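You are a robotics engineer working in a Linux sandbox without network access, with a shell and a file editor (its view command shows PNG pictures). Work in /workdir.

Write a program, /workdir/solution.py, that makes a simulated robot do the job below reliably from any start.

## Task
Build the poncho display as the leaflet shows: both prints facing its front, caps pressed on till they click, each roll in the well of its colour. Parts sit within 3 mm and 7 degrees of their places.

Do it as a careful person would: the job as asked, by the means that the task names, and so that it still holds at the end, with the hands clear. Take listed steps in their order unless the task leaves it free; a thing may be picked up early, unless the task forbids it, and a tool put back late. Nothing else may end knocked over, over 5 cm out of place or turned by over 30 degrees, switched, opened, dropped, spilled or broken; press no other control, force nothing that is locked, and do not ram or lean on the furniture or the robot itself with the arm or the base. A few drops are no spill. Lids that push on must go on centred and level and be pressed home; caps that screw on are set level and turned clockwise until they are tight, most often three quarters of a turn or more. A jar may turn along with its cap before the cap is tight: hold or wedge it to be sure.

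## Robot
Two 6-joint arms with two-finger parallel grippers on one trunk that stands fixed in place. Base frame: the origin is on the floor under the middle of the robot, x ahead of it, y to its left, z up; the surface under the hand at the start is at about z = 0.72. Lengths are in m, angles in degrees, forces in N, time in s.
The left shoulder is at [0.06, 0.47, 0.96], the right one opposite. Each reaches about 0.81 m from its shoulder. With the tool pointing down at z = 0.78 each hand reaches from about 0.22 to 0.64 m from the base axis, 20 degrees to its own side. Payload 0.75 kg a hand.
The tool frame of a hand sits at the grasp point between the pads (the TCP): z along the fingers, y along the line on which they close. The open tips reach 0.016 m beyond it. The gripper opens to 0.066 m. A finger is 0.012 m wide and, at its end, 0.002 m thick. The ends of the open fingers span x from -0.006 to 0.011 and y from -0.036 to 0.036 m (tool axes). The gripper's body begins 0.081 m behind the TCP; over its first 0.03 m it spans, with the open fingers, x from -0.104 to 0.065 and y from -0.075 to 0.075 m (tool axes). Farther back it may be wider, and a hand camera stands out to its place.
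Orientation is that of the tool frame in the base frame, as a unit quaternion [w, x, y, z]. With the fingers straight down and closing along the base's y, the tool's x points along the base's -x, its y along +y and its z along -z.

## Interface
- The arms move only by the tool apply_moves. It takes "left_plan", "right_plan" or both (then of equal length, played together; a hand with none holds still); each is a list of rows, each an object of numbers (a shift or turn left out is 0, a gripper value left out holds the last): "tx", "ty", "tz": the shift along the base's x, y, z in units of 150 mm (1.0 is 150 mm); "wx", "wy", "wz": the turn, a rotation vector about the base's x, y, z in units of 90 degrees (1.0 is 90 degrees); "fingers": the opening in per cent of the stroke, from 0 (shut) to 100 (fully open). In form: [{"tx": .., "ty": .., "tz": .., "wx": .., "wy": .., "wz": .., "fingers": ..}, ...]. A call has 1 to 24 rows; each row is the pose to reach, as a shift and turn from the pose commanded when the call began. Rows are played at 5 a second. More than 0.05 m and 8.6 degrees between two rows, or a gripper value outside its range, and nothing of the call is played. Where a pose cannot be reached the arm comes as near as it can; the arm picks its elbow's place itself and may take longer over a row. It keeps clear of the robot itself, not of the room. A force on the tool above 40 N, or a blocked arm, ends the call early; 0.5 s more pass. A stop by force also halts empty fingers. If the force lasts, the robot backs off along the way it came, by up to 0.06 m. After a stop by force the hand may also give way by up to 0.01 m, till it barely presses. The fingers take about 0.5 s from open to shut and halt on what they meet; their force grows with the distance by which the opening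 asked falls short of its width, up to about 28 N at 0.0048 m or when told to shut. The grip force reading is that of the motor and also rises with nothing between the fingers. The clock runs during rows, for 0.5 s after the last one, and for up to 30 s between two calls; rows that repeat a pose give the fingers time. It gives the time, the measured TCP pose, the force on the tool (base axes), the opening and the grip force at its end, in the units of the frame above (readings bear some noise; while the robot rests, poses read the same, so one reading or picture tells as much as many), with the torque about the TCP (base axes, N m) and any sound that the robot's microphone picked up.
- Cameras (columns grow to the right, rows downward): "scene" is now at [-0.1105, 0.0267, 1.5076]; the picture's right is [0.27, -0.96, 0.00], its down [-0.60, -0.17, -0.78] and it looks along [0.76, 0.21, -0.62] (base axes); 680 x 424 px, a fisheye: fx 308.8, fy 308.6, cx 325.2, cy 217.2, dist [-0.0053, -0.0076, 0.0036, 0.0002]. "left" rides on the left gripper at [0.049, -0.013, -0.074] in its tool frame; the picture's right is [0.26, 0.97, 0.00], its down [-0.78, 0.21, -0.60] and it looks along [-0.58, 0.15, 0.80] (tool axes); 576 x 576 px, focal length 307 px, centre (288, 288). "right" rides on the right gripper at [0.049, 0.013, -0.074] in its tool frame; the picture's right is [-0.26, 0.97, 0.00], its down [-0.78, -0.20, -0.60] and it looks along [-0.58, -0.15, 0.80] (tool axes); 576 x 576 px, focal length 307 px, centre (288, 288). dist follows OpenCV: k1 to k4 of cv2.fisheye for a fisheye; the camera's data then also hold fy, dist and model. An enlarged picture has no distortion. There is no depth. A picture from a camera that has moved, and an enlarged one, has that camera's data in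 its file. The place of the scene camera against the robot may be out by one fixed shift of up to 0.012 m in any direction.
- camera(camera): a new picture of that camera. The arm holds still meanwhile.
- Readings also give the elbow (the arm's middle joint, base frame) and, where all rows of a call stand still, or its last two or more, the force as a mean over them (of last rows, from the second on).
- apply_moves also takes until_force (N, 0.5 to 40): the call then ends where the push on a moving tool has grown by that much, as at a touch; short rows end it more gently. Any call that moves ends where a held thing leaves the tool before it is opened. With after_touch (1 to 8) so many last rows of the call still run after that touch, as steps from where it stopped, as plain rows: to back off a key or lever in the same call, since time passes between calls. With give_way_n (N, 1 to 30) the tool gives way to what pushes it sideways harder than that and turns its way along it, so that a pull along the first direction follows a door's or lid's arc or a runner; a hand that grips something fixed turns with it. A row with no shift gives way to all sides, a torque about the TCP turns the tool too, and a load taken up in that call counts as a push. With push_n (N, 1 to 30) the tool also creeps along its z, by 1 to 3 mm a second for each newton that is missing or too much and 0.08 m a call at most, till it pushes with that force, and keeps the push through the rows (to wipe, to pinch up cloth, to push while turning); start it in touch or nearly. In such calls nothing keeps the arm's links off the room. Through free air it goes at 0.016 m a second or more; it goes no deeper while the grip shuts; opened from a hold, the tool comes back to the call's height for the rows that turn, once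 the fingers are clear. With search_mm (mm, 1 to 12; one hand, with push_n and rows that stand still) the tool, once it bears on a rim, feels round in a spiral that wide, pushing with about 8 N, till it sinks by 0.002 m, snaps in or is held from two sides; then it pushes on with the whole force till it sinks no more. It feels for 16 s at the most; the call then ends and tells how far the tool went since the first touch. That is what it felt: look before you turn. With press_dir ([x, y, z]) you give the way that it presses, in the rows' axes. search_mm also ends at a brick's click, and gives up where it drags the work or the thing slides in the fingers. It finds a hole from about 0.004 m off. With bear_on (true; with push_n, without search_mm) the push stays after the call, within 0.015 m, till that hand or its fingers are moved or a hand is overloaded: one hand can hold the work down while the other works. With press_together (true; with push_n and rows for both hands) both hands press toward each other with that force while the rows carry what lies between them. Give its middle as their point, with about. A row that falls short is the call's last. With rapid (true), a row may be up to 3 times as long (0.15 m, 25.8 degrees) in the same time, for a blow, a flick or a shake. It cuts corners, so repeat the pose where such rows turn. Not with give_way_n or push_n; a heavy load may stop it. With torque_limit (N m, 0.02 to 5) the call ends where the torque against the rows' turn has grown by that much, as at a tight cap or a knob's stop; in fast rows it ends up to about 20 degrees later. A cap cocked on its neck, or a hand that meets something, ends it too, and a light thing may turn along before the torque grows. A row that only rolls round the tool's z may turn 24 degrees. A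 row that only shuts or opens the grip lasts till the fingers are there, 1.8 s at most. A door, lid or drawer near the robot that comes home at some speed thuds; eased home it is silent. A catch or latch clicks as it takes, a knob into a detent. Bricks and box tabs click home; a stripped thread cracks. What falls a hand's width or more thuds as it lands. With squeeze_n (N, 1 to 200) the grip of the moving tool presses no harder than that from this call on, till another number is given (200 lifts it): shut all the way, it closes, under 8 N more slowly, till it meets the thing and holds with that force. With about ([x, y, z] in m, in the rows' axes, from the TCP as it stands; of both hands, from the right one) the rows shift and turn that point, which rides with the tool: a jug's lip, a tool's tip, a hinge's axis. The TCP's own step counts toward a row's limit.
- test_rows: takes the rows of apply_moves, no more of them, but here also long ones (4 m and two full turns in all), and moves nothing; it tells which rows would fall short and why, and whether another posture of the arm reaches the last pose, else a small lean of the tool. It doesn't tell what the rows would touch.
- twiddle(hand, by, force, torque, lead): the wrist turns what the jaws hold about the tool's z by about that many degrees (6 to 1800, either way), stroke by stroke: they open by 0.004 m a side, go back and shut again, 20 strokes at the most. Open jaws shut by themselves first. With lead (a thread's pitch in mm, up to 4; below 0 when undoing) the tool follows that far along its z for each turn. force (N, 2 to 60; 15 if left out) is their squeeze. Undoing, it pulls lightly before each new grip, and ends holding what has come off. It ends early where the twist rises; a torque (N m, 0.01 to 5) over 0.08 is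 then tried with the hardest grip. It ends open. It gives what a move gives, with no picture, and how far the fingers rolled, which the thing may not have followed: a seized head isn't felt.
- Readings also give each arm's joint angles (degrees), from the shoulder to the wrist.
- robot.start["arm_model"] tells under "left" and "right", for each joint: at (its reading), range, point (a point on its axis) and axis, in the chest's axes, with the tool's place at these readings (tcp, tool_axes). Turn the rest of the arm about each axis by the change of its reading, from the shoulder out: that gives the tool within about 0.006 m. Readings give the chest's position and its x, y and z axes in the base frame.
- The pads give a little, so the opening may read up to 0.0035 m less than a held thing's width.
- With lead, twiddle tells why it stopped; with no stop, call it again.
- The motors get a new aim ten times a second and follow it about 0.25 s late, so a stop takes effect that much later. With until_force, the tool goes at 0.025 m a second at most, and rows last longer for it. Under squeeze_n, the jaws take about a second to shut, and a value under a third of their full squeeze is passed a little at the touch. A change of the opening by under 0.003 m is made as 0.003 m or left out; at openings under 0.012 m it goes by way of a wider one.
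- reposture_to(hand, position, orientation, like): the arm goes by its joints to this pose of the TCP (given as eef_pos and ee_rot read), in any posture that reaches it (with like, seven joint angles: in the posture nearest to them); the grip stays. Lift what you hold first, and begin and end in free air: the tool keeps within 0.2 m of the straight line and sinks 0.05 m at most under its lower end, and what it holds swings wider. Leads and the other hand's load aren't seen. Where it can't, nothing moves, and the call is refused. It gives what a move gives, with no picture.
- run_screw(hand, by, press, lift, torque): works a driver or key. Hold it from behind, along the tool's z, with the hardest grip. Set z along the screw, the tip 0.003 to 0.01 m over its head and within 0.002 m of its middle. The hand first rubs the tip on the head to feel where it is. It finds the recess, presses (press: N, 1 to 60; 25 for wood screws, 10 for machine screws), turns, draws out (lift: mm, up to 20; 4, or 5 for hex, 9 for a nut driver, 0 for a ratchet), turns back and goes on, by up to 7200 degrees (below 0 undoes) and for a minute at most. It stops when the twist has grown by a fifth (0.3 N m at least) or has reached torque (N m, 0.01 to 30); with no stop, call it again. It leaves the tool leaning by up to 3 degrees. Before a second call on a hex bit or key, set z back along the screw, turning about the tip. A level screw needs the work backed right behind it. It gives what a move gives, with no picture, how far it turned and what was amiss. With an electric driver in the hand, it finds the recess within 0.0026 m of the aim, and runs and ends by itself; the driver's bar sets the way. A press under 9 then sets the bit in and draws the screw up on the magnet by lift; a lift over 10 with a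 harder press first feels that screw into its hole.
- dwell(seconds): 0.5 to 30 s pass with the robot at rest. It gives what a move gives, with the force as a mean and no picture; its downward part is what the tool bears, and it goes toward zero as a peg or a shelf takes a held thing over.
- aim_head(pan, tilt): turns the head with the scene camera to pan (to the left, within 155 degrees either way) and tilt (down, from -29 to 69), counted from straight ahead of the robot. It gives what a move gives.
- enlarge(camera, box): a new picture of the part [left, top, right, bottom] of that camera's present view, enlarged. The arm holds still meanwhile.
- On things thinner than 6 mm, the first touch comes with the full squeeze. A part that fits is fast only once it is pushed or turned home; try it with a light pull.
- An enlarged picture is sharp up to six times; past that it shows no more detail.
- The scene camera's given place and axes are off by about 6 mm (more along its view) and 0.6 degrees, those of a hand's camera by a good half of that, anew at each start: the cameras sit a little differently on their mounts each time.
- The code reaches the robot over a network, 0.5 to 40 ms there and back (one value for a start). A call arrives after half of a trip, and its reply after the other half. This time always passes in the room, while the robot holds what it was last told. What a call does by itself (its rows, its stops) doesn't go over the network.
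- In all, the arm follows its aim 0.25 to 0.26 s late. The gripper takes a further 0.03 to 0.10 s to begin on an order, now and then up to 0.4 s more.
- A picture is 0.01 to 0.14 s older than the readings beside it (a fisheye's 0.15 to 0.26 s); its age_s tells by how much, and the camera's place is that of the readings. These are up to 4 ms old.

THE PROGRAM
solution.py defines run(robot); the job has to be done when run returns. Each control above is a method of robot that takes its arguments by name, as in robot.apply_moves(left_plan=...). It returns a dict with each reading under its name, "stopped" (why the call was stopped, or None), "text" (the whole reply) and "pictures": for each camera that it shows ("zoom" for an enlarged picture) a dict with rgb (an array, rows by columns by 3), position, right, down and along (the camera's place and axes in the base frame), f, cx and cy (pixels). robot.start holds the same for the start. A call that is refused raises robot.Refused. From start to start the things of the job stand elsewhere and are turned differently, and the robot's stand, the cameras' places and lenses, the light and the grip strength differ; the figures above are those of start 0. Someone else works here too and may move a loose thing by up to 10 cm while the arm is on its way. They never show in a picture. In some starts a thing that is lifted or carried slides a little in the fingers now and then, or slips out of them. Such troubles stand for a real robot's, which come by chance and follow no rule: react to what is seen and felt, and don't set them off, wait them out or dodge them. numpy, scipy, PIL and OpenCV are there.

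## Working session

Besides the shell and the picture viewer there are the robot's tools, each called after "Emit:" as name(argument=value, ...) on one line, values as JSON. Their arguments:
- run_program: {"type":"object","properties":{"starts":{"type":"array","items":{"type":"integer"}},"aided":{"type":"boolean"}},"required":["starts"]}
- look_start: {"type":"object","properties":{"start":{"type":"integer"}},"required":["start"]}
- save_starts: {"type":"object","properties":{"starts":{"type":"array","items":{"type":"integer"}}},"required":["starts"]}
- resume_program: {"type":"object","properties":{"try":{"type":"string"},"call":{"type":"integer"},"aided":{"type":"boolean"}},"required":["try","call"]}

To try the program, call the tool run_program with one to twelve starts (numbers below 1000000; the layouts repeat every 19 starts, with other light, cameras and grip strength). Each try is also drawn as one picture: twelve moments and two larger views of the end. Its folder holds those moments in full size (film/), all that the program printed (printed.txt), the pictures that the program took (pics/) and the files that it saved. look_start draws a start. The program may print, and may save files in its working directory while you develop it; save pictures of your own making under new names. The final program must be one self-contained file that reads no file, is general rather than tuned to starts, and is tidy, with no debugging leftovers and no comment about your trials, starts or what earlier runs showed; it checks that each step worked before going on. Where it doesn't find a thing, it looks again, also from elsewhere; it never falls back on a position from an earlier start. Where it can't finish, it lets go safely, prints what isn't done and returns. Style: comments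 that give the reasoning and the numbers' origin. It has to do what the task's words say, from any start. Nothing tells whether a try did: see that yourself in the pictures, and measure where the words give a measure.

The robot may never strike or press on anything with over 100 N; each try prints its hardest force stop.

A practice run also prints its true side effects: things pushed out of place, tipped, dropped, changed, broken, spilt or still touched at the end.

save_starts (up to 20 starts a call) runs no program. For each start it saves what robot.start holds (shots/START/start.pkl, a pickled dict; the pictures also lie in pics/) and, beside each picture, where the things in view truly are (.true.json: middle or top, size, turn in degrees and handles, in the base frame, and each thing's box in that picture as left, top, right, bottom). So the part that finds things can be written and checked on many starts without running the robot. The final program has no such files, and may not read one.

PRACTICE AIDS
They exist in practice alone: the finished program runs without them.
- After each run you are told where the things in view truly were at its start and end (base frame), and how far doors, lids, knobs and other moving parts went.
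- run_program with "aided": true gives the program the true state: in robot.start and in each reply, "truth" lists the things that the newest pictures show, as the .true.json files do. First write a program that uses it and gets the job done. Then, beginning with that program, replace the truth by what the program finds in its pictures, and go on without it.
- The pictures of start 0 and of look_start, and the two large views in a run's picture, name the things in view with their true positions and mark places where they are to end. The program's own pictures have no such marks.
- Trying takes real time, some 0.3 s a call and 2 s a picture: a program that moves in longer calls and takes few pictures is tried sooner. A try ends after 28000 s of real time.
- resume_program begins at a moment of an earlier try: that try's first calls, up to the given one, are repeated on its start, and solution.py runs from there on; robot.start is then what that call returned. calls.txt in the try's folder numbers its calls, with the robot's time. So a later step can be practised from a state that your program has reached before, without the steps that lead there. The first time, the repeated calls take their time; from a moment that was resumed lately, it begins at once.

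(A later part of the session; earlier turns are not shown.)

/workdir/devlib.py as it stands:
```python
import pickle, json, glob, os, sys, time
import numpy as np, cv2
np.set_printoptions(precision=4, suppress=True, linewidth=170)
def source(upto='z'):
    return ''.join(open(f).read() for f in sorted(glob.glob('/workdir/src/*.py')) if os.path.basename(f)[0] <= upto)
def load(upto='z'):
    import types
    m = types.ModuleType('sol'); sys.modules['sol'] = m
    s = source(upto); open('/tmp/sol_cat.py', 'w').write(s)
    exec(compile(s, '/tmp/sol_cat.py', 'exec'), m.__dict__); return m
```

Emit:
run_program(starts=[55,61,71,76,77,79,80,87,88,90,92,94])

```text
start 55: the program ran to its end; ended at 841 s after 522 calls; force stops 0; side effects: none; picture: runs/019_start55/film.png
truly, at the start (base frame, m): display plinth middle [0.489, -0.006, 0.749], turned 109.0 degrees; display sign middle [0.395, -0.22, 0.797], turned 179.0 degrees; shelf strip middle [0.277, 0.001, 0.749], turned -91.0 degrees; grooved post middle [0.469, -0.301, 0.812], turned 179.0 degrees; grooved post middle [0.384, -0.3, 0.812], turned 179.0 degrees; red poncho roll middle [0.295, 0.241, 0.776], turned -91.0 degrees; orange poncho roll middle [0.475, 0.239, 0.776], turned -91.0 degrees; yellow poncho roll middle [0.385, 0.24, 0.776], turned -91.0 degrees; green poncho roll middle [0.296, 0.331, 0.776], turned -91.0 degrees; blue poncho roll middle [0.476, 0.329, 0.776], turned -91.0 degrees; purple poncho roll middle [0.386, 0.33, 0.776], turned -91.0 degrees; drop cap middle [0.289, -0.253, 0.746], turned -174.0 degrees; drop cap middle [0.269, -0.353, 0.746], turned 30.0 degrees; grey parts board middle [0.392, 0.0, 0.733], turned -91.0 degrees
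truly, at the end (base frame, m): display plinth middle [0.433, -0.008, 0.749], turned 91.0 degrees; display sign middle [0.382, -0.009, 0.837], turned 91.0 degrees; shelf strip middle [0.491, -0.006, 0.777], turned 91.0 degrees; grooved post middle [0.384, -0.148, 0.832], turned 91.0 degrees; grooved post middle [0.381, 0.132, 0.832], turned -90.0 degrees; red poncho roll middle [0.447, -0.131, 0.796], turned -90.0 degrees; orange poncho roll middle [0.444, -0.082, 0.796], turned 175.0 degrees; yellow poncho roll middle [0.445, -0.032, 0.796], turned -90.0 degrees; green poncho roll middle [0.445, 0.017, 0.796], turned 88.0 degrees; blue poncho roll middle [0.444, 0.067, 0.796], turned -91.0 degrees; purple poncho roll middle [0.443, 0.117, 0.796], turned -70.0 degrees; drop cap middle [0.381, 0.134, 0.924], turned -177.0 degrees; drop cap middle [0.384, -0.15, 0.925], turned 137.0 degrees
The display is built.

start 61: the program ran to its end; ended at 805 s after 517 calls; force stops 0; side effects: none; picture: runs/019_start61/film.png
truly, at the start (base frame, m): display plinth middle [0.543, -0.041, 0.749], turned -90.0 degrees; display sign middle [0.499, -0.262, 0.797], turned -180.0 degrees; shelf strip middle [0.378, -0.042, 0.749], turned -90.0 degrees; grooved post middle [0.575, -0.341, 0.812], turned -180.0 degrees; grooved post middle [0.49, -0.342, 0.812], turned -180.0 degrees; red poncho roll middle [0.392, 0.198, 0.776], turned -90.0 degrees; orange poncho roll middle [0.572, 0.199, 0.776], turned -90.0 degrees; yellow poncho roll middle [0.482, 0.198, 0.776], turned -90.0 degrees; green poncho roll middle [0.391, 0.288, 0.776], turned -90.0 degrees; blue poncho roll middle [0.571, 0.289, 0.776], turned -90.0 degrees; purple poncho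 roll middle [0.481, 0.288, 0.776], turned -90.0 degrees; drop cap middle [0.395, -0.327, 0.746], turned 90.0 degrees; drop cap middle [0.395, -0.397, 0.746], turned 90.0 degrees; grey parts board middle [0.493, -0.042, 0.733], turned -90.0 degrees
truly, at the end (base frame, m): display plinth middle [0.488, -0.01, 0.749], turned -90.0 degrees; display sign middle [0.538, -0.009, 0.837], turned -90.0 degrees; shelf strip middle [0.431, -0.01, 0.777], turned -90.0 degrees; grooved post middle [0.538, 0.13, 0.832], turned -90.0 degrees; grooved post middle [0.539, -0.15, 0.832], turned 91.0 degrees; red poncho roll middle [0.476, 0.114, 0.796], turned -59.0 degrees; orange poncho roll middle [0.476, 0.064, 0.796], turned -72.0 degrees; yellow poncho roll middle [0.477, 0.013, 0.796], turned -44.0 degrees; green poncho roll middle [0.477, -0.036, 0.796], turned 2.0 degrees; blue poncho roll middle [0.478, -0.086, 0.796], turned -54.0 degrees; purple poncho roll middle [0.478, -0.136, 0.796], turned -164.0 degrees; drop cap middle [0.538, 0.132, 0.924], turned -177.0 degrees; drop cap middle [0.539, -0.152, 0.924], turned -76.0 degrees
Not in place: sign

start 71: the program ran to its end; ended at 631 s after 393 calls; force stops 0; side effects: none; picture: runs/019_start71/film.png
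truly, at the start (base frame, m): display plinth middle [0.567, 0.033, 0.749], turned 70.0 degrees; display sign middle [0.509, -0.172, 0.797], turned -180.0 degrees; shelf strip middle [0.389, 0.048, 0.749], turned -90.0 degrees; grooved post middle [0.584, -0.252, 0.812], turned -180.0 degrees; grooved post middle [0.499, -0.252, 0.812], turned -180.0 degrees; red poncho roll middle [0.403, 0.288, 0.776], turned -90.0 degrees; orange poncho roll middle [0.583, 0.288, 0.776], turned -90.0 degrees; yellow poncho roll middle [0.493, 0.288, 0.776], turned -90.0 degrees; green poncho roll middle [0.403, 0.378, 0.776], turned -90.0 degrees; blue poncho roll middle [0.583, 0.378, 0.776], turned -90.0 degrees; purple poncho roll middle [0.493, 0.378, 0.776], turned -90.0 degrees; drop cap middle [0.39, -0.221, 0.746], turned -77.0 degrees; drop cap middle [0.39, -0.287, 0.746], turned -46.0 degrees; grey parts board middle [0.504, 0.048, 0.733], turned -90.0 degrees
truly, at the end (base frame, m): display plinth middle [0.528, 0.046, 0.749], turned 89.0 degrees; display sign middle [0.478, 0.047, 0.837], turned 89.0 degrees; shelf strip middle [0.388, 0.048, 0.749], turned -90.0 degrees; grooved post middle [0.476, -0.094, 0.832], turned 89.0 degrees; grooved post middle [0.48, 0.187, 0.832], turned -91.0 degrees; red poncho roll middle [0.403, 0.288, 0.776], turned -90.0 degrees; orange poncho roll middle [0.583, 0.288, 0.776], turned -90.0 degrees; yellow poncho roll middle [0.493, 0.288, 0.776], turned -90.0 degrees; green poncho roll middle [0.402, 0.378, 0.776], turned -90.0 degrees; blue poncho roll middle [0.582, 0.378, 0.776], turned -90.0 degrees; purple poncho roll middle [0.492, 0.378, 0.776], turned -90.0 degrees; drop cap middle [0.48, 0.189, 0.925], turned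 -138.0 degrees; drop cap middle [0.476, -0.096, 0.924], turned 134.0 degrees
fit_post: the post does not sit right
fit_strip: the left arm has no free way
fit_strip: the left arm has no free way
fit_strip: the left arm has no free way
fit_strip: the left arm has no free way
fit_strip: the left arm has no free way
fit_strip: the left arm has no free way
fit_strip: the left arm has no free way
fit_strip: the left arm has no free way
fit_strip: the left arm has no free way
fit_strip: the left arm has no free way
fit_strip: the left arm has no free way
fit_strip: the left arm has no free way
Not in place: red roll, orange roll, yellow roll, green roll, blue roll, purple roll, strip

start 76: the program ran to its end; ended at 939 s after 579 calls; force stops 0; side effects: none; picture: runs/019_start76/film.png
truly, at the start (base frame, m): display plinth middle [0.493, 0.007, 0.749], turned 82.0 degrees; display sign middle [0.453, -0.233, 0.797], turned 179.0 degrees; shelf strip middle [0.335, -0.012, 0.749], turned -91.0 degrees; grooved post middle [0.527, -0.314, 0.812], turned 179.0 degrees; grooved post middle [0.442, -0.313, 0.812], turned 179.0 degrees; red poncho roll middle [0.353, 0.228, 0.776], turned -91.0 degrees; orange poncho roll middle [0.533, 0.226, 0.776], turned -91.0 degrees; yellow poncho roll middle [0.443, 0.227, 0.776], turned -91.0 degrees; green poncho roll middle [0.355, 0.318, 0.776], turned -91.0 degrees; blue poncho roll middle [0.535, 0.316, 0.776], turned -91.0 degrees; purple poncho roll middle [0.445, 0.317, 0.776], turned -91.0 degrees; drop cap middle [0.347, -0.297, 0.746], turned 89.0 degrees; drop cap middle [0.363, -0.356, 0.746], turned 109.0 degrees; grey parts board middle [0.45, -0.013, 0.733], turned -91.0 degrees
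truly, at the end (base frame, m): display plinth middle [0.447, 0.004, 0.749], turned 89.0 degrees; display sign middle [0.398, 0.005, 0.837], turned 89.0 degrees; shelf strip middle [0.505, 0.003, 0.777], turned 89.0 degrees; grooved post middle [0.395, -0.135, 0.832], turned 89.0 degrees; grooved post middle [0.399, 0.145, 0.832], turned -91.0 degrees; red poncho roll middle [0.457, -0.122, 0.796], turned -76.0 degrees; orange poncho roll middle [0.458, -0.072, 0.796], turned -167.0 degrees; yellow poncho roll middle [0.459, -0.021, 0.796], turned -17.0 degrees; green poncho roll middle [0.459, 0.028, 0.796], turned 119.0 degrees; blue poncho roll middle [0.46, 0.079, 0.796], turned -121.0 degrees; purple poncho roll middle [0.46, 0.129, 0.796], turned -106.0 degrees; drop cap middle [0.399, 0.147, 0.924], turned 59.0 degrees; drop cap middle [0.396, -0.137, 0.925], turned -57.0 degrees
The display is built.

start 77: the program ran to its end; ended at 784 s after 493 calls; force stops 0; side effects: none; picture: runs/019_start77/film.png
truly, at the start (base frame, m): display plinth middle [0.522, 0.04, 0.749], turned -91.0 degrees; display sign middle [0.451, -0.176, 0.797], turned 179.0 degrees; shelf strip middle [0.335, 0.046, 0.749], turned -91.0 degrees; grooved post middle [0.525, -0.257, 0.812], turned 179.0 degrees; grooved post middle [0.44, -0.256, 0.812], turned 179.0 degrees; red poncho roll middle [0.353, 0.285, 0.776], turned -91.0 degrees; orange poncho roll middle [0.533, 0.283, 0.776], turned -91.0 degrees; yellow poncho roll middle [0.443, 0.284, 0.776], turned -91.0 degrees; green poncho roll middle [0.354, 0.375, 0.776], turned -91.0 degrees; blue poncho roll middle [0.534, 0.373, 0.776], turned -91.0 degrees; purple poncho roll middle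 [0.444, 0.374, 0.776], turned -91.0 degrees; drop cap middle [0.355, -0.231, 0.746], turned -108.0 degrees; drop cap middle [0.345, -0.31, 0.746], turned 89.0 degrees; grey parts board middle [0.45, 0.044, 0.733], turned -91.0 degrees
truly, at the end (base frame, m): display plinth middle [0.45, 0.027, 0.749], turned -90.0 degrees; display sign middle [0.5, 0.028, 0.837], turned -90.0 degrees; shelf strip middle [0.392, 0.027, 0.777], turned -90.0 degrees; grooved post middle [0.501, 0.167, 0.832], turned -90.0 degrees; grooved post middle [0.499, -0.114, 0.832], turned 90.0 degrees; red poncho roll middle [0.44, 0.151, 0.796], turned -31.0 degrees; orange poncho roll middle [0.44, 0.101, 0.796], turned -92.0 degrees; yellow poncho roll middle [0.439, 0.051, 0.796], turned -152.0 degrees; green poncho roll middle [0.439, 0.001, 0.796], turned 164.0 degrees; blue poncho roll middle [0.438, -0.048, 0.796], turned -47.0 degrees; purple poncho roll middle [0.438, -0.099, 0.796], turned -17.0 degrees; drop cap middle [0.501, 0.169, 0.925], turned 40.0 degrees; drop cap middle [0.499, -0.116, 0.925], turned -120.0 degrees
The display is built.

start 79: the program ran to its end; ended at 884 s after 530 calls; force stops 0; side effects: none; picture: runs/019_start79/film.png
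truly, at the start (base frame, m): display plinth middle [0.487, 0.055, 0.749], turned 75.0 degrees; display sign middle [0.452, -0.18, 0.797], turned 178.0 degrees; shelf strip middle [0.339, 0.043, 0.749], turned -92.0 degrees; grooved post middle [0.525, -0.263, 0.812], turned 178.0 degrees; grooved post middle [0.44, -0.26, 0.812], turned 178.0 degrees; red poncho roll middle [0.362, 0.283, 0.776], turned -92.0 degrees; orange poncho roll middle [0.542, 0.277, 0.776], turned -92.0 degrees; yellow poncho roll middle [0.452, 0.28, 0.776], turned -92.0 degrees; green poncho roll middle [0.365, 0.373, 0.776], turned -92.0 degrees; blue poncho roll middle [0.545, 0.367, 0.776], turned -92.0 degrees; purple poncho roll middle [0.455, 0.37, 0.776], turned -92.0 degrees; drop cap middle [0.365, -0.218, 0.746], turned -81.0 degrees; drop cap middle [0.343, -0.312, 0.746], turned 88.0 degrees; grey parts board middle [0.454, 0.04, 0.733], turned -92.0 degrees
truly, at the end (base frame, m): display plinth middle [0.475, 0.021, 0.749], turned 87.0 degrees; display sign middle [0.425, 0.025, 0.837], turned 87.0 degrees; shelf strip middle [0.532, 0.018, 0.777], turned 87.0 degrees; grooved post middle [0.417, -0.116, 0.832], turned 87.0 degrees; grooved post middle [0.432, 0.164, 0.832], turned -93.0 degrees; red poncho roll middle [0.48, -0.104, 0.796], turned -84.0 degrees; orange poncho roll middle [0.482, -0.054, 0.796], turned 142.0 degrees; yellow poncho roll middle [0.486, -0.005, 0.796], turned 143.0 degrees; green poncho roll middle [0.488, 0.045, 0.796], turned 115.0 degrees; blue poncho roll middle [0.491, 0.096, 0.796], turned -125.0 degrees; purple poncho roll middle [0.495, 0.145, 0.796], turned 100.0 degrees; drop cap middle [0.433, 0.166, 0.924], turned -68.0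 degrees; drop cap middle [0.417, -0.118, 0.925], turned 8.0 degrees
fit_cap: stopped in row 1 (right hand): the held thing left the tool; the commanded pose is now the measured one
The display is built.

start 80: the program ran to its end; ended at 837 s after 607 calls; force stops 0; side effects: display post2 on the floor; picture: runs/019_start80/film.png
truly, at the start (base frame, m): display plinth middle [0.543, -0.042, 0.749], turned -90.0 degrees; display sign middle [0.499, -0.262, 0.797], turned -180.0 degrees; shelf strip middle [0.378, -0.043, 0.749], turned -90.0 degrees; grooved post middle [0.575, -0.342, 0.812], turned -180.0 degrees; grooved post middle [0.49, -0.342, 0.812], turned -180.0 degrees; red poncho roll middle [0.392, 0.197, 0.776], turned -90.0 degrees; orange poncho roll middle [0.572, 0.198, 0.776], turned -90.0 degrees; yellow poncho roll middle [0.482, 0.198, 0.776], turned -90.0 degrees; green poncho roll middle [0.391, 0.287, 0.776], turned -90.0 degrees; blue poncho roll middle [0.571, 0.288, 0.776], turned -90.0 degrees; purple poncho roll middle [0.481, 0.288, 0.776], turned -90.0 degrees; drop cap middle [0.394, -0.327, 0.746], turned 90.0 degrees; drop cap middle [0.395, -0.397, 0.746], turned 90.0 degrees; grey parts board middle [0.493, -0.042, 0.733], turned -90.0 degrees
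truly, at the end (base frame, m): display plinth middle [0.474, 0.011, 0.749], turned -94.0 degrees; display sign middle [0.498, -0.261, 0.797], turned -180.0 degrees; shelf strip middle [0.377, -0.041, 0.749], turned -90.0 degrees; grooved post middle [0.585, 0.144, 0.769], turned -94.0 degrees; grooved post middle [0.367, 0.077, 0.011], turned -99.0 degrees; red poncho roll middle [0.39, 0.199, 0.776], turned -90.0 degrees; orange poncho roll middle [0.57, 0.2, 0.776], turned -90.0 degrees; yellow poncho roll middle [0.48, 0.199, 0.776], turned -90.0 degrees; green poncho roll middle [0.39, 0.289, 0.776], turned -90.0 degrees; blue poncho roll middle [0.57, 0.29, 0.776], turned -90.0 degrees; purple poncho roll middle [0.48, 0.289, 0.776], turned -90.0 degrees; drop cap middle [0.393, -0.326, 0.746], turned 90.0 degrees; drop cap middle [0.393, -0.396, 0.746], turned 90.0 degrees
fit_post: the post is not where it should be
fit_post: the left wrist cannot follow a straight move
fit_post: the post is not where it should be
fit_post: no hand can bring the post to its place
fit_post: no hand can bring the post to its place
fit_post: no hand can bring the post to its place
fit_post: no hand can bring the post to its place
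fit_post: no hand can bring the post to its place
fit_post: no hand can bring the post to its place
fit_post: no hand can bring the post to its place
fit_post: no hand can bring the post to its place
fit_post: no hand can bring the post to its place
fit_post: no hand can bring the post to its place
fit_post: no hand can bring the post to its place
fit_post: no hand can bring the post to its place
fit_post: no hand can bring the post to its place
fit_post: no hand can bring the post to its place
fit_post: no hand can bring the post to its place
fit_post: no hand can bring the post to its place
fit_post: no hand can bring the post to its place
fit_post: no hand can bring the post to its place
fit_post: no hand can bring the post to its place
fit_post: no hand can bring the post to its place
fit_post: no hand can bring the post to its place
Not in place: sign, red roll, orange roll, yellow roll, green roll, blue roll, purple roll, strip, post, post, cap, cap

start 87: the program ran to its end; ended at 919 s after 546 calls; force stops 0; side effects: none; picture: runs/019_start87/film.png
truly, at the start (base frame, m): display plinth middle [0.479, 0.024, 0.749], turned 73.0 degrees; display sign middle [0.453, -0.218, 0.797], turned 179.0 degrees; shelf strip middle [0.335, 0.003, 0.749], turned -91.0 degrees; grooved post middle [0.527, -0.299, 0.812], turned 179.0 degrees; grooved post middle [0.442, -0.298, 0.812], turned 179.0 degrees; red poncho roll middle [0.353, 0.243, 0.776], turned -91.0 degrees; orange poncho roll middle [0.533, 0.241, 0.776], turned -91.0 degrees; yellow poncho roll middle [0.443, 0.242, 0.776], turned -91.0 degrees; green poncho roll middle [0.354, 0.333, 0.776], turned -91.0 degrees; blue poncho roll middle [0.534, 0.331, 0.776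], turned -91.0 degrees; purple poncho roll middle [0.444, 0.332, 0.776], turned -91.0 degrees; drop cap middle [0.35, -0.256, 0.746], turned 104.0 degrees; drop cap middle [0.347, -0.352, 0.746], turned 89.0 degrees; grey parts board middle [0.45, 0.002, 0.733], turned -91.0 degrees; poncho display leaflet middle [0.774, -0.101, 0.853], turned -87.0 degrees
truly, at the end (base frame, m): display plinth middle [0.472, 0.006, 0.749], turned 88.0 degrees; display sign middle [0.423, 0.008, 0.837], turned 88.0 degrees; shelf strip middle [0.53, 0.004, 0.777], turned 88.0 degrees; grooved post middle [0.417, -0.132, 0.832], turned 88.0 degrees; grooved post middle [0.428, 0.147, 0.832], turned -92.0 degrees; red poncho roll middle [0.479, -0.119, 0.796], turned -78.0 degrees; orange poncho roll middle [0.481, -0.069, 0.796], turned -63.0 degrees; yellow poncho roll middle [0.482, -0.019, 0.796], turned -79.0 degrees; green poncho roll middle [0.484, 0.03, 0.796], turned 118.0 degrees; blue poncho roll middle [0.487, 0.079, 0.796], turned -123.0 degrees; purple poncho roll middle [0.49, 0.13, 0.796], turned -108.0 degrees; drop cap middle [0.428, 0.149, 0.924], turned -169.0 degrees; drop cap middle [0.417, -0.134, 0.925], turned 11.0 degrees
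fit_cap: the cap is not where it should be
The display is built.

start 88: the program ran to its end; ended at 872 s after 542 calls; force stops 0; side effects: none; picture: runs/019_start88/film.png
truly, at the start (base frame, m): display plinth middle [0.548, -0.01, 0.749], turned -88.0 degrees; display sign middle [0.45, -0.272, 0.797], turned -179.0 degrees; shelf strip middle [0.327, -0.054, 0.749], turned -89.0 degrees; grooved post middle [0.526, -0.351, 0.812], turned -179.0 degrees; grooved post middle [0.441, -0.352, 0.812], turned -179.0 degrees; red poncho roll middle [0.339, 0.187, 0.776], turned -89.0 degrees; orange poncho roll middle [0.519, 0.189, 0.776], turned -89.0 degrees; yellow poncho roll middle [0.429, 0.188, 0.776], turned -89.0 degrees; green poncho roll middle [0.337, 0.277, 0.776], turned -89.0 degrees; blue poncho roll middle [0.517, 0.279, 0.776], turned -89.0 degrees; purple poncho roll middle [0.427, 0.278, 0.776], turned -89.0 degrees; drop cap middle [0.329, -0.342, 0.746], turned -7.0 degrees; drop cap middle [0.347, -0.408, 0.746], turned 91.0 degrees; grey parts board middle [0.442, -0.052, 0.733], turned -89.0 degrees; poncho display leaflet middle [0.774, -0.109, 0.853], turned -92.0 degrees
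truly, at the end (base frame, m): display plinth middle [0.435, -0.021, 0.749], turned -89.0 degrees; display sign middle [0.485, -0.02, 0.837], turned -89.0 degrees; shelf strip middle [0.377, -0.021, 0.777], turned -89.0 degrees; grooved post middle [0.484, 0.12, 0.832], turned -90.0 degrees; grooved post middle [0.487, -0.16, 0.832], turned 91.0 degrees; red poncho roll middle [0.423, 0.103, 0.796], turned -29.0 degrees; orange poncho roll middle [0.423, 0.054, 0.796], turned -74.0 degrees; yellow poncho roll middle [0.424, 0.003, 0.796], turned -134.0 degrees; green poncho roll middle [0.424, -0.047, 0.796], turned -164.0 degrees; blue poncho roll middle [0.425, -0.097, 0.796], turned -44.0 degrees; purple poncho roll middle [0.425, -0.147, 0.796], turned -30.0 degrees; drop cap middle [0.483, 0.122, 0.925], turned 142.0 degrees; drop cap middle [0.487, -0.162, 0.925], turned -59.0 degrees
fit_post: the right wrist cannot follow a straight move
fit_post: no hand can bring the post to its place
The display is built.

start 90: the program ran to its end; ended at 520 s after 336 calls; force stops 0; side effects: none; picture: runs/019_start90/film.png
truly, at the start (base frame, m): display plinth middle [0.567, 0.033, 0.749], turned 70.0 degrees; display sign middle [0.509, -0.172, 0.797], turned -180.0 degrees; shelf strip middle [0.389, 0.048, 0.749], turned -90.0 degrees; grooved post middle [0.584, -0.252, 0.812], turned -180.0 degrees; grooved post middle [0.499, -0.252, 0.812], turned -180.0 degrees; red poncho roll middle [0.403, 0.288, 0.776], turned -90.0 degrees; orange poncho roll middle [0.583, 0.288, 0.776], turned -90.0 degrees; yellow poncho roll middle [0.493, 0.288, 0.776], turned -90.0 degrees; green poncho roll middle [0.403, 0.378, 0.776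], turned -90.0 degrees; blue poncho roll middle [0.583, 0.378, 0.776], turned -90.0 degrees; purple poncho roll middle [0.493, 0.378, 0.776], turned -90.0 degrees; drop cap middle [0.39, -0.221, 0.746], turned -77.0 degrees; drop cap middle [0.39, -0.287, 0.746], turned -46.0 degrees; grey parts board middle [0.504, 0.048, 0.733], turned -90.0 degrees
truly, at the end (base frame, m): display plinth middle [0.531, 0.048, 0.749], turned 90.0 degrees; display sign middle [0.481, 0.048, 0.837], turned 90.0 degrees; shelf strip middle [0.388, 0.048, 0.749], turned -90.0 degrees; grooved post middle [0.481, -0.092, 0.832], turned 90.0 degrees; grooved post middle [0.48, 0.188, 0.832], turned -90.0 degrees; red poncho roll middle [0.403, 0.288, 0.776], turned -90.0 degrees; orange poncho roll middle [0.583, 0.288, 0.776], turned -90.0 degrees; yellow poncho roll middle [0.493, 0.288, 0.776], turned -90.0 degrees; green poncho roll middle [0.403, 0.378, 0.776], turned -90.0 degrees; blue poncho roll middle [0.583, 0.378, 0.776], turned -90.0 degrees; purple poncho roll middle [0.493, 0.378, 0.776], turned -90.0 degrees; drop cap middle [0.48, 0.19, 0.924], turned 103.0 degrees; drop cap middle [0.482, -0.095, 0.925], turned -120.0 degrees
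fit_strip: the left arm has no free way
fit_strip: the left arm has no free way
fit_strip: the left arm has no free way
fit_strip: the left arm has no free way
fit_strip: the left arm has no free way
fit_strip: the left arm has no free way
fit_strip: the left arm has no free way
fit_strip: the left arm has no free way
fit_strip: the left arm has no free way
fit_strip: the left arm has no free way
fit_strip: the left arm has no free way
fit_strip: the left arm has no free way
Not in place: red roll, orange roll, yellow roll, green roll, blue roll, purple roll, strip

start 92: the program ran to its end; ended at 765 s after 493 calls; force stops 0; side effects: none; picture: runs/019_start92/film.png
truly, at the start (base frame, m): display plinth middle [0.504, 0.016, 0.749], turned -92.0 degrees; display sign middle [0.452, -0.202, 0.797], turned 178.0 degrees; shelf strip middle [0.339, 0.022, 0.749], turned -92.0 degrees; grooved post middle [0.524, -0.285, 0.812], turned 178.0 degrees; grooved post middle [0.439, -0.282, 0.812], turned 178.0 degrees; red poncho roll middle [0.363, 0.261, 0.776], turned -92.0 degrees; orange poncho roll middle [0.543, 0.255, 0.776], turned -92.0 degrees; yellow poncho roll middle [0.453, 0.258, 0.776], turned -92.0 degrees; green poncho roll middle [0.366, 0.351, 0.776], turned -92.0 degrees; blue poncho roll middle [0.546, 0.345, 0.776], turned -92.0 degrees; purple poncho roll middle [0.456, 0.348, 0.776], turned -92.0 degrees; drop cap middle [0.345, -0.264, 0.746], turned 88.0 degrees; drop cap middle [0.342, -0.334, 0.746], turned 88.0 degrees; grey parts board middle [0.454, 0.018, 0.733], turned -92.0 degrees
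truly, at the end (base frame, m): display plinth middle [0.449, 0.004, 0.749], turned -92.0 degrees; display sign middle [0.499, 0.002, 0.837], turned -92.0 degrees; shelf strip middle [0.392, 0.005, 0.777], turned -92.0 degrees; grooved post middle [0.504, 0.142, 0.832], turned -92.0 degrees; grooved post middle [0.495, -0.138, 0.832], turned 88.0 degrees; red poncho roll middle [0.441, 0.128, 0.796], turned -49.0 degrees; orange poncho roll middle [0.44, 0.078, 0.796], turned -94.0 degrees; yellow poncho roll middle [0.438, 0.028, 0.796], turned -154.0 degrees; green poncho roll middle [0.437, -0.022, 0.796], turned 161.0 degrees; blue poncho roll middle [0.436, -0.072, 0.796], turned -49.0 degrees; purple poncho roll middle [0.434, -0.122, 0.796], turned -19.0 degrees; drop cap middle [0.504, 0.144, 0.924], turned -33.0 degrees; drop cap middle [0.495, -0.14, 0.924], turned -93.0 degrees
The display is built.

start 94: the program ran to its end; ended at 850 s after 554 calls; force stops 0; side effects: none; picture: runs/019_start94/film.png
truly, at the start (base frame, m): display plinth middle [0.599, -0.077, 0.749], turned -94.0 degrees; display sign middle [0.493, -0.33, 0.797], turned -180.0 degrees; shelf strip middle [0.373, -0.11, 0.749], turned -90.0 degrees; grooved post middle [0.568, -0.41, 0.812], turned -180.0 degrees; grooved post middle [0.483, -0.41, 0.812], turned -180.0 degrees; red poncho roll middle [0.388, 0.13, 0.776], turned -90.0 degrees; orange poncho roll middle [0.568, 0.13, 0.776], turned -90.0 degrees; yellow poncho roll middle [0.478, 0.13, 0.776], turned -90.0 degrees; green poncho roll middle [0.388, 0.22, 0.776], turned -90.0 degrees; blue poncho roll middle [0.568, 0.22, 0.776], turned -90.0 degrees; purple poncho roll middle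 [0.478, 0.22, 0.776], turned -90.0 degrees; drop cap middle [0.388, -0.395, 0.746], turned 90.0 degrees; drop cap middle [0.386, -0.454, 0.746], turned 89.0 degrees; grey parts board middle [0.488, -0.11, 0.733], turned -90.0 degrees
truly, at the end (base frame, m): display plinth middle [0.483, -0.072, 0.749], turned -91.0 degrees; display sign middle [0.533, -0.073, 0.837], turned -91.0 degrees; shelf strip middle [0.426, -0.071, 0.777], turned -91.0 degrees; grooved post middle [0.535, 0.067, 0.832], turned -91.0 degrees; grooved post middle [0.531, -0.212, 0.832], turned 89.0 degrees; red poncho roll middle [0.473, 0.053, 0.796], turned -61.0 degrees; orange poncho roll middle [0.473, 0.003, 0.796], turned -106.0 degrees; yellow poncho roll middle [0.471, -0.046, 0.796], turned -46.0 degrees; green poncho roll middle [0.471, -0.097, 0.796], turned -162.0 degrees; blue poncho roll middle [0.471, -0.146, 0.796], turned -135.0 degrees; purple poncho roll middle [0.47, -0.195, 0.796], turned -70.0 degrees; drop cap middle [0.535, 0.069, 0.924], turned 59.0 degrees; drop cap middle [0.531, -0.214, 0.925], turned -61.0 degrees
The display is built.
```

```bash
cd /workdir && ls && wc -l src/* && cat build.sh && cat lg.sh && cat dry.py && cat ck.py
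```

```text
__pycache__
a1.py
a10.py
a11.py
a12.py
a13.py
a14.py
a15.py
a2.py
a5.py
a6.py
a7.py
a8.py
a9.py
build.sh
cal.pkl
ck.py
col.py
col2.py
col3.py
col4.py
col5.py
dev.py
devlib.py
dry.py
e1.py
e2.py
e3.py
e4.py
e5.py
explib.py
fake.py
kin.py
lg.sh
mont.py
pics
plot.py
rect.py
rep.py
runs
shots
solution.py
src
src_013
src_014
src_015
src_016
src_019
start0
t1.py
t10.py
t11.py
t2.py
t3.py
t4.py
t5.py
t6.py
t7.py
t8.py
t9.py
use.sh
vis0.py
x1.py
x2.py
x3.py
   257 src/a_geometry.py
   145 src/b_shapes.py
   256 src/c_vision.py
   152 src/d_belief.py
   175 src/e_arm.py
   278 src/f_scene.py
   360 src/g_plan.py
   350 src/h_handling.py
   229 src/i_fitting.py
   222 src/j_job.py
  2424 total
#!/bin/sh
# build.sh            -> final program;   build.sh X.py -> with dev hooks and experiment X.py
cd /workdir
if [ -z "$1" ]; then cat src/*.py > solution.py; else cat src/*.py dev.py "$1" > solution.py; fi
python3 -m py_compile solution.py && wc -l solution.py
#!/bin/sh
# lg.sh RUN_START from_call to_call [fits]
awk -v a=$2 -v b=$3 '{ if (match($0,/^\[ *[0-9]+/)) c=substr($0,2,RLENGTH-1)+0; if (c>=a && c<=b) print }' runs/$1/dev.txt | grep -v "^  File\|^    \|^Trace\|^$\|^\^\|^<run_path" | { if [ -z "$4" ]; then grep -v "fit v"; else cat; fi; } | sed 's/ dq \[[^]]*\]//; s/ [0-9.]*s cpu//; s/  */ /g; s/\[ /[/g; s/, /,/g' | cut -c1-170
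"""Dry run: perfect arms and eyes, no contact. usage: dry.py start[:drop=name,x,y,yaw,kind] ..."""
from devlib import *
S=load('z'); globals().update({k:v for k,v in S.__dict__.items() if not k.startswith('__')})
class Fake:
    class Refused(Exception): pass
    def __init__(s,i): s.start=pickle.load(open(f'/workdir/shots/{i}/start.pkl','rb'))
S.lead=lambda *a: np.zeros(6)
T=[0]; JOB=[None]; OUT=[]
def play(s,commands,opening=None):
    T[0]+=len(commands)*.2+.5
    s.joints.reading=joints_for(s.hand,np.array(commands[-1]))[0]; s.command=commands[-1]
    if opening is not None:
        s.width=min(opening,STROKE)
        for p in s_parts():
            if p.shape in GRIPS and min(depths(sol.planes[None],s.tool.world()[None,:3,3]+.008*s.tool.world()[None,:3,2])[0] for sol in p.solids())<.003 and opening==0: s.width=p.shape.width-.001
def s_parts(): return JOB[0].scene.parts
Arm.play=play
def reset(s,j): s.joints.reading=j.copy(); s.command=tool_at(s.hand,j)
Arm.reset=reset
_run=Arm.run
def run_(s,rows,opening=None,forces=None):
    if forces is not None and forces[-1][2]<-8: s.heard+='heard: snap'
    return _run(s,rows,opening,forces)
Arm.run=run_
class V:
    def __init__(s,eye): s.eye=eye
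def view(s,points,arm=None): T[0]+=.3; assert points.shape[1]==3; return V(arm.eye if arm else s.eye)
Scene.view=view; Scene.overview=view; Scene.in_sight=lambda *a:100
Scene.fit=lambda s,v,p,d=None: Match(inverse(v.eye.world())@p.world(),100,.9,np.eye(6)*1e6,np.zeros(6))
Scene.well_colours=lambda s:s.rolls
def survey(j):
    sc=j.scene; tr=json.load(open(f'/workdir/shots/{j.no}/pics/000_scene.true.json'))['things']
    def T(t,z=0): return shift(*t['centre'][:2],BOARD_TOP+z)@turn_z(t['yaw'])
    def get(n): return [t for t in tr if n in t['name']]
    sc.eye=Frame(sc.belief,shift(-.1,0,1.5),spread(8,.6))
    sc.board.put(T(get('board')[0]),STANDING); sc.plinth.put(T(get('plinth')[0],.04),STANDING)
    for p,t in zip([sc.sign,sc.strip,*sc.posts,*sc.caps,*sc.rolls],get('sign')+get('strip')+get('post')+get('cap')+[get(c+' poncho')[0] for c in ROLL_COLOURS]):
        p.put(T(t),STANDING); sc.stands+=[s.at(inverse(sc.board.world())@p.world()) for s in p.shape.stand]
    for a in sc.arms: a.reset(PARKED)
Job.survey=survey
def desc(g): return f"x{g[0,3]*1e3:.0f} z{g[2,3]*1e3:.0f} l{np.degrees(np.arccos(np.clip(-g[2,2],-1,1))):.0f}{'r' if g[2,0]>1e-6 else ''}"
_leg=Planner.leg
def leg(s,part,goal,holder=None):
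    r=_leg(s,part,goal,holder)
    if sys._getframe(1).f_code.co_name!='bring': return r
    OUT.append(f"{part.name[:3]}:{r.arm.hand[0].upper()}{r.cost:.0f}[{desc(r.grip)}]{r.berth.kind[0] if r.berth.kind!='home' else ''}" if r.arm else part.name+':FAIL'); return r
Planner.leg=leg
_sl=Handler.slide_plinth
def sl(s,goal): p=s.scene.plinth.world(); _sl(s,goal); q=s.scene.plinth.world(); OUT.append(f'slide{apart(p,q)[0]*1e3:.0f}->({q[0,3]:.3f},{q[1,3]:.3f})')
Handler.slide_plinth=sl
_back=Handler.back_out
def back(s):
    import traceback; e=sys.exc_info()[1]
    if not isinstance(e,Trouble): traceback.print_exc()
    _back(s)
Handler.back_out=back
def make(i):
    j=JOB[0]=Job(Fake(i)); j.no=i; T[0]=0; OUT.clear(); return j
if __name__=='__main__':
    for i in map(int,sys.argv[1:]):
        t=time.process_time(); j=make(i); j.build(); print(i,f'sim {T[0]:.0f}s cpu {time.process_time()-t:.0f}s',' '.join(OUT),flush=True)
"""load a checkpoint into the current source"""
from devlib import *
S=load('z'); globals().update({k:v for k,v in S.__dict__.items() if not k.startswith('__')})
class _R:
    class Refused(Exception): pass
def ck(run,step):
    path=glob.glob(f'/workdir/runs/{run}/ck_*_step{step}.pkl')[0]
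    class U(pickle.Unpickler):
        def persistent_load(s,p): return _R() if p[0]=='robot' else S.__dict__[p[1]]
    return U(open(path,'rb')).load()[0]
def desc(g): return f"x{g[0,3]*1e3:.0f} z{g[2,3]*1e3:.0f} l{np.degrees(np.arccos(np.clip(-g[2,2],-1,1))):.0f} h{np.degrees(np.arctan2(g[1,2],g[0,2])):.0f}{'r' if g[2,0]>1e-6 else ''}"
def table(j,arm,part,berth,grips):
    seated=berth.seats[:,None]@grips
    stages=np.stack([seated,seated@shift(z=-BACK),berth.lifted()[:,None]@grips])
    joints,span=joints_for(arm.hand,stages); st=strain(joints,span).max(0)
    obs=j.planner.obstacles(but=part)
    gap=np.min([arm_gaps(arm.hand,s.reshape(-1,6),part.shape.opening,obs).reshape(st.shape) for s in joints],0)
    return st,gap,span.max(0),joints
```

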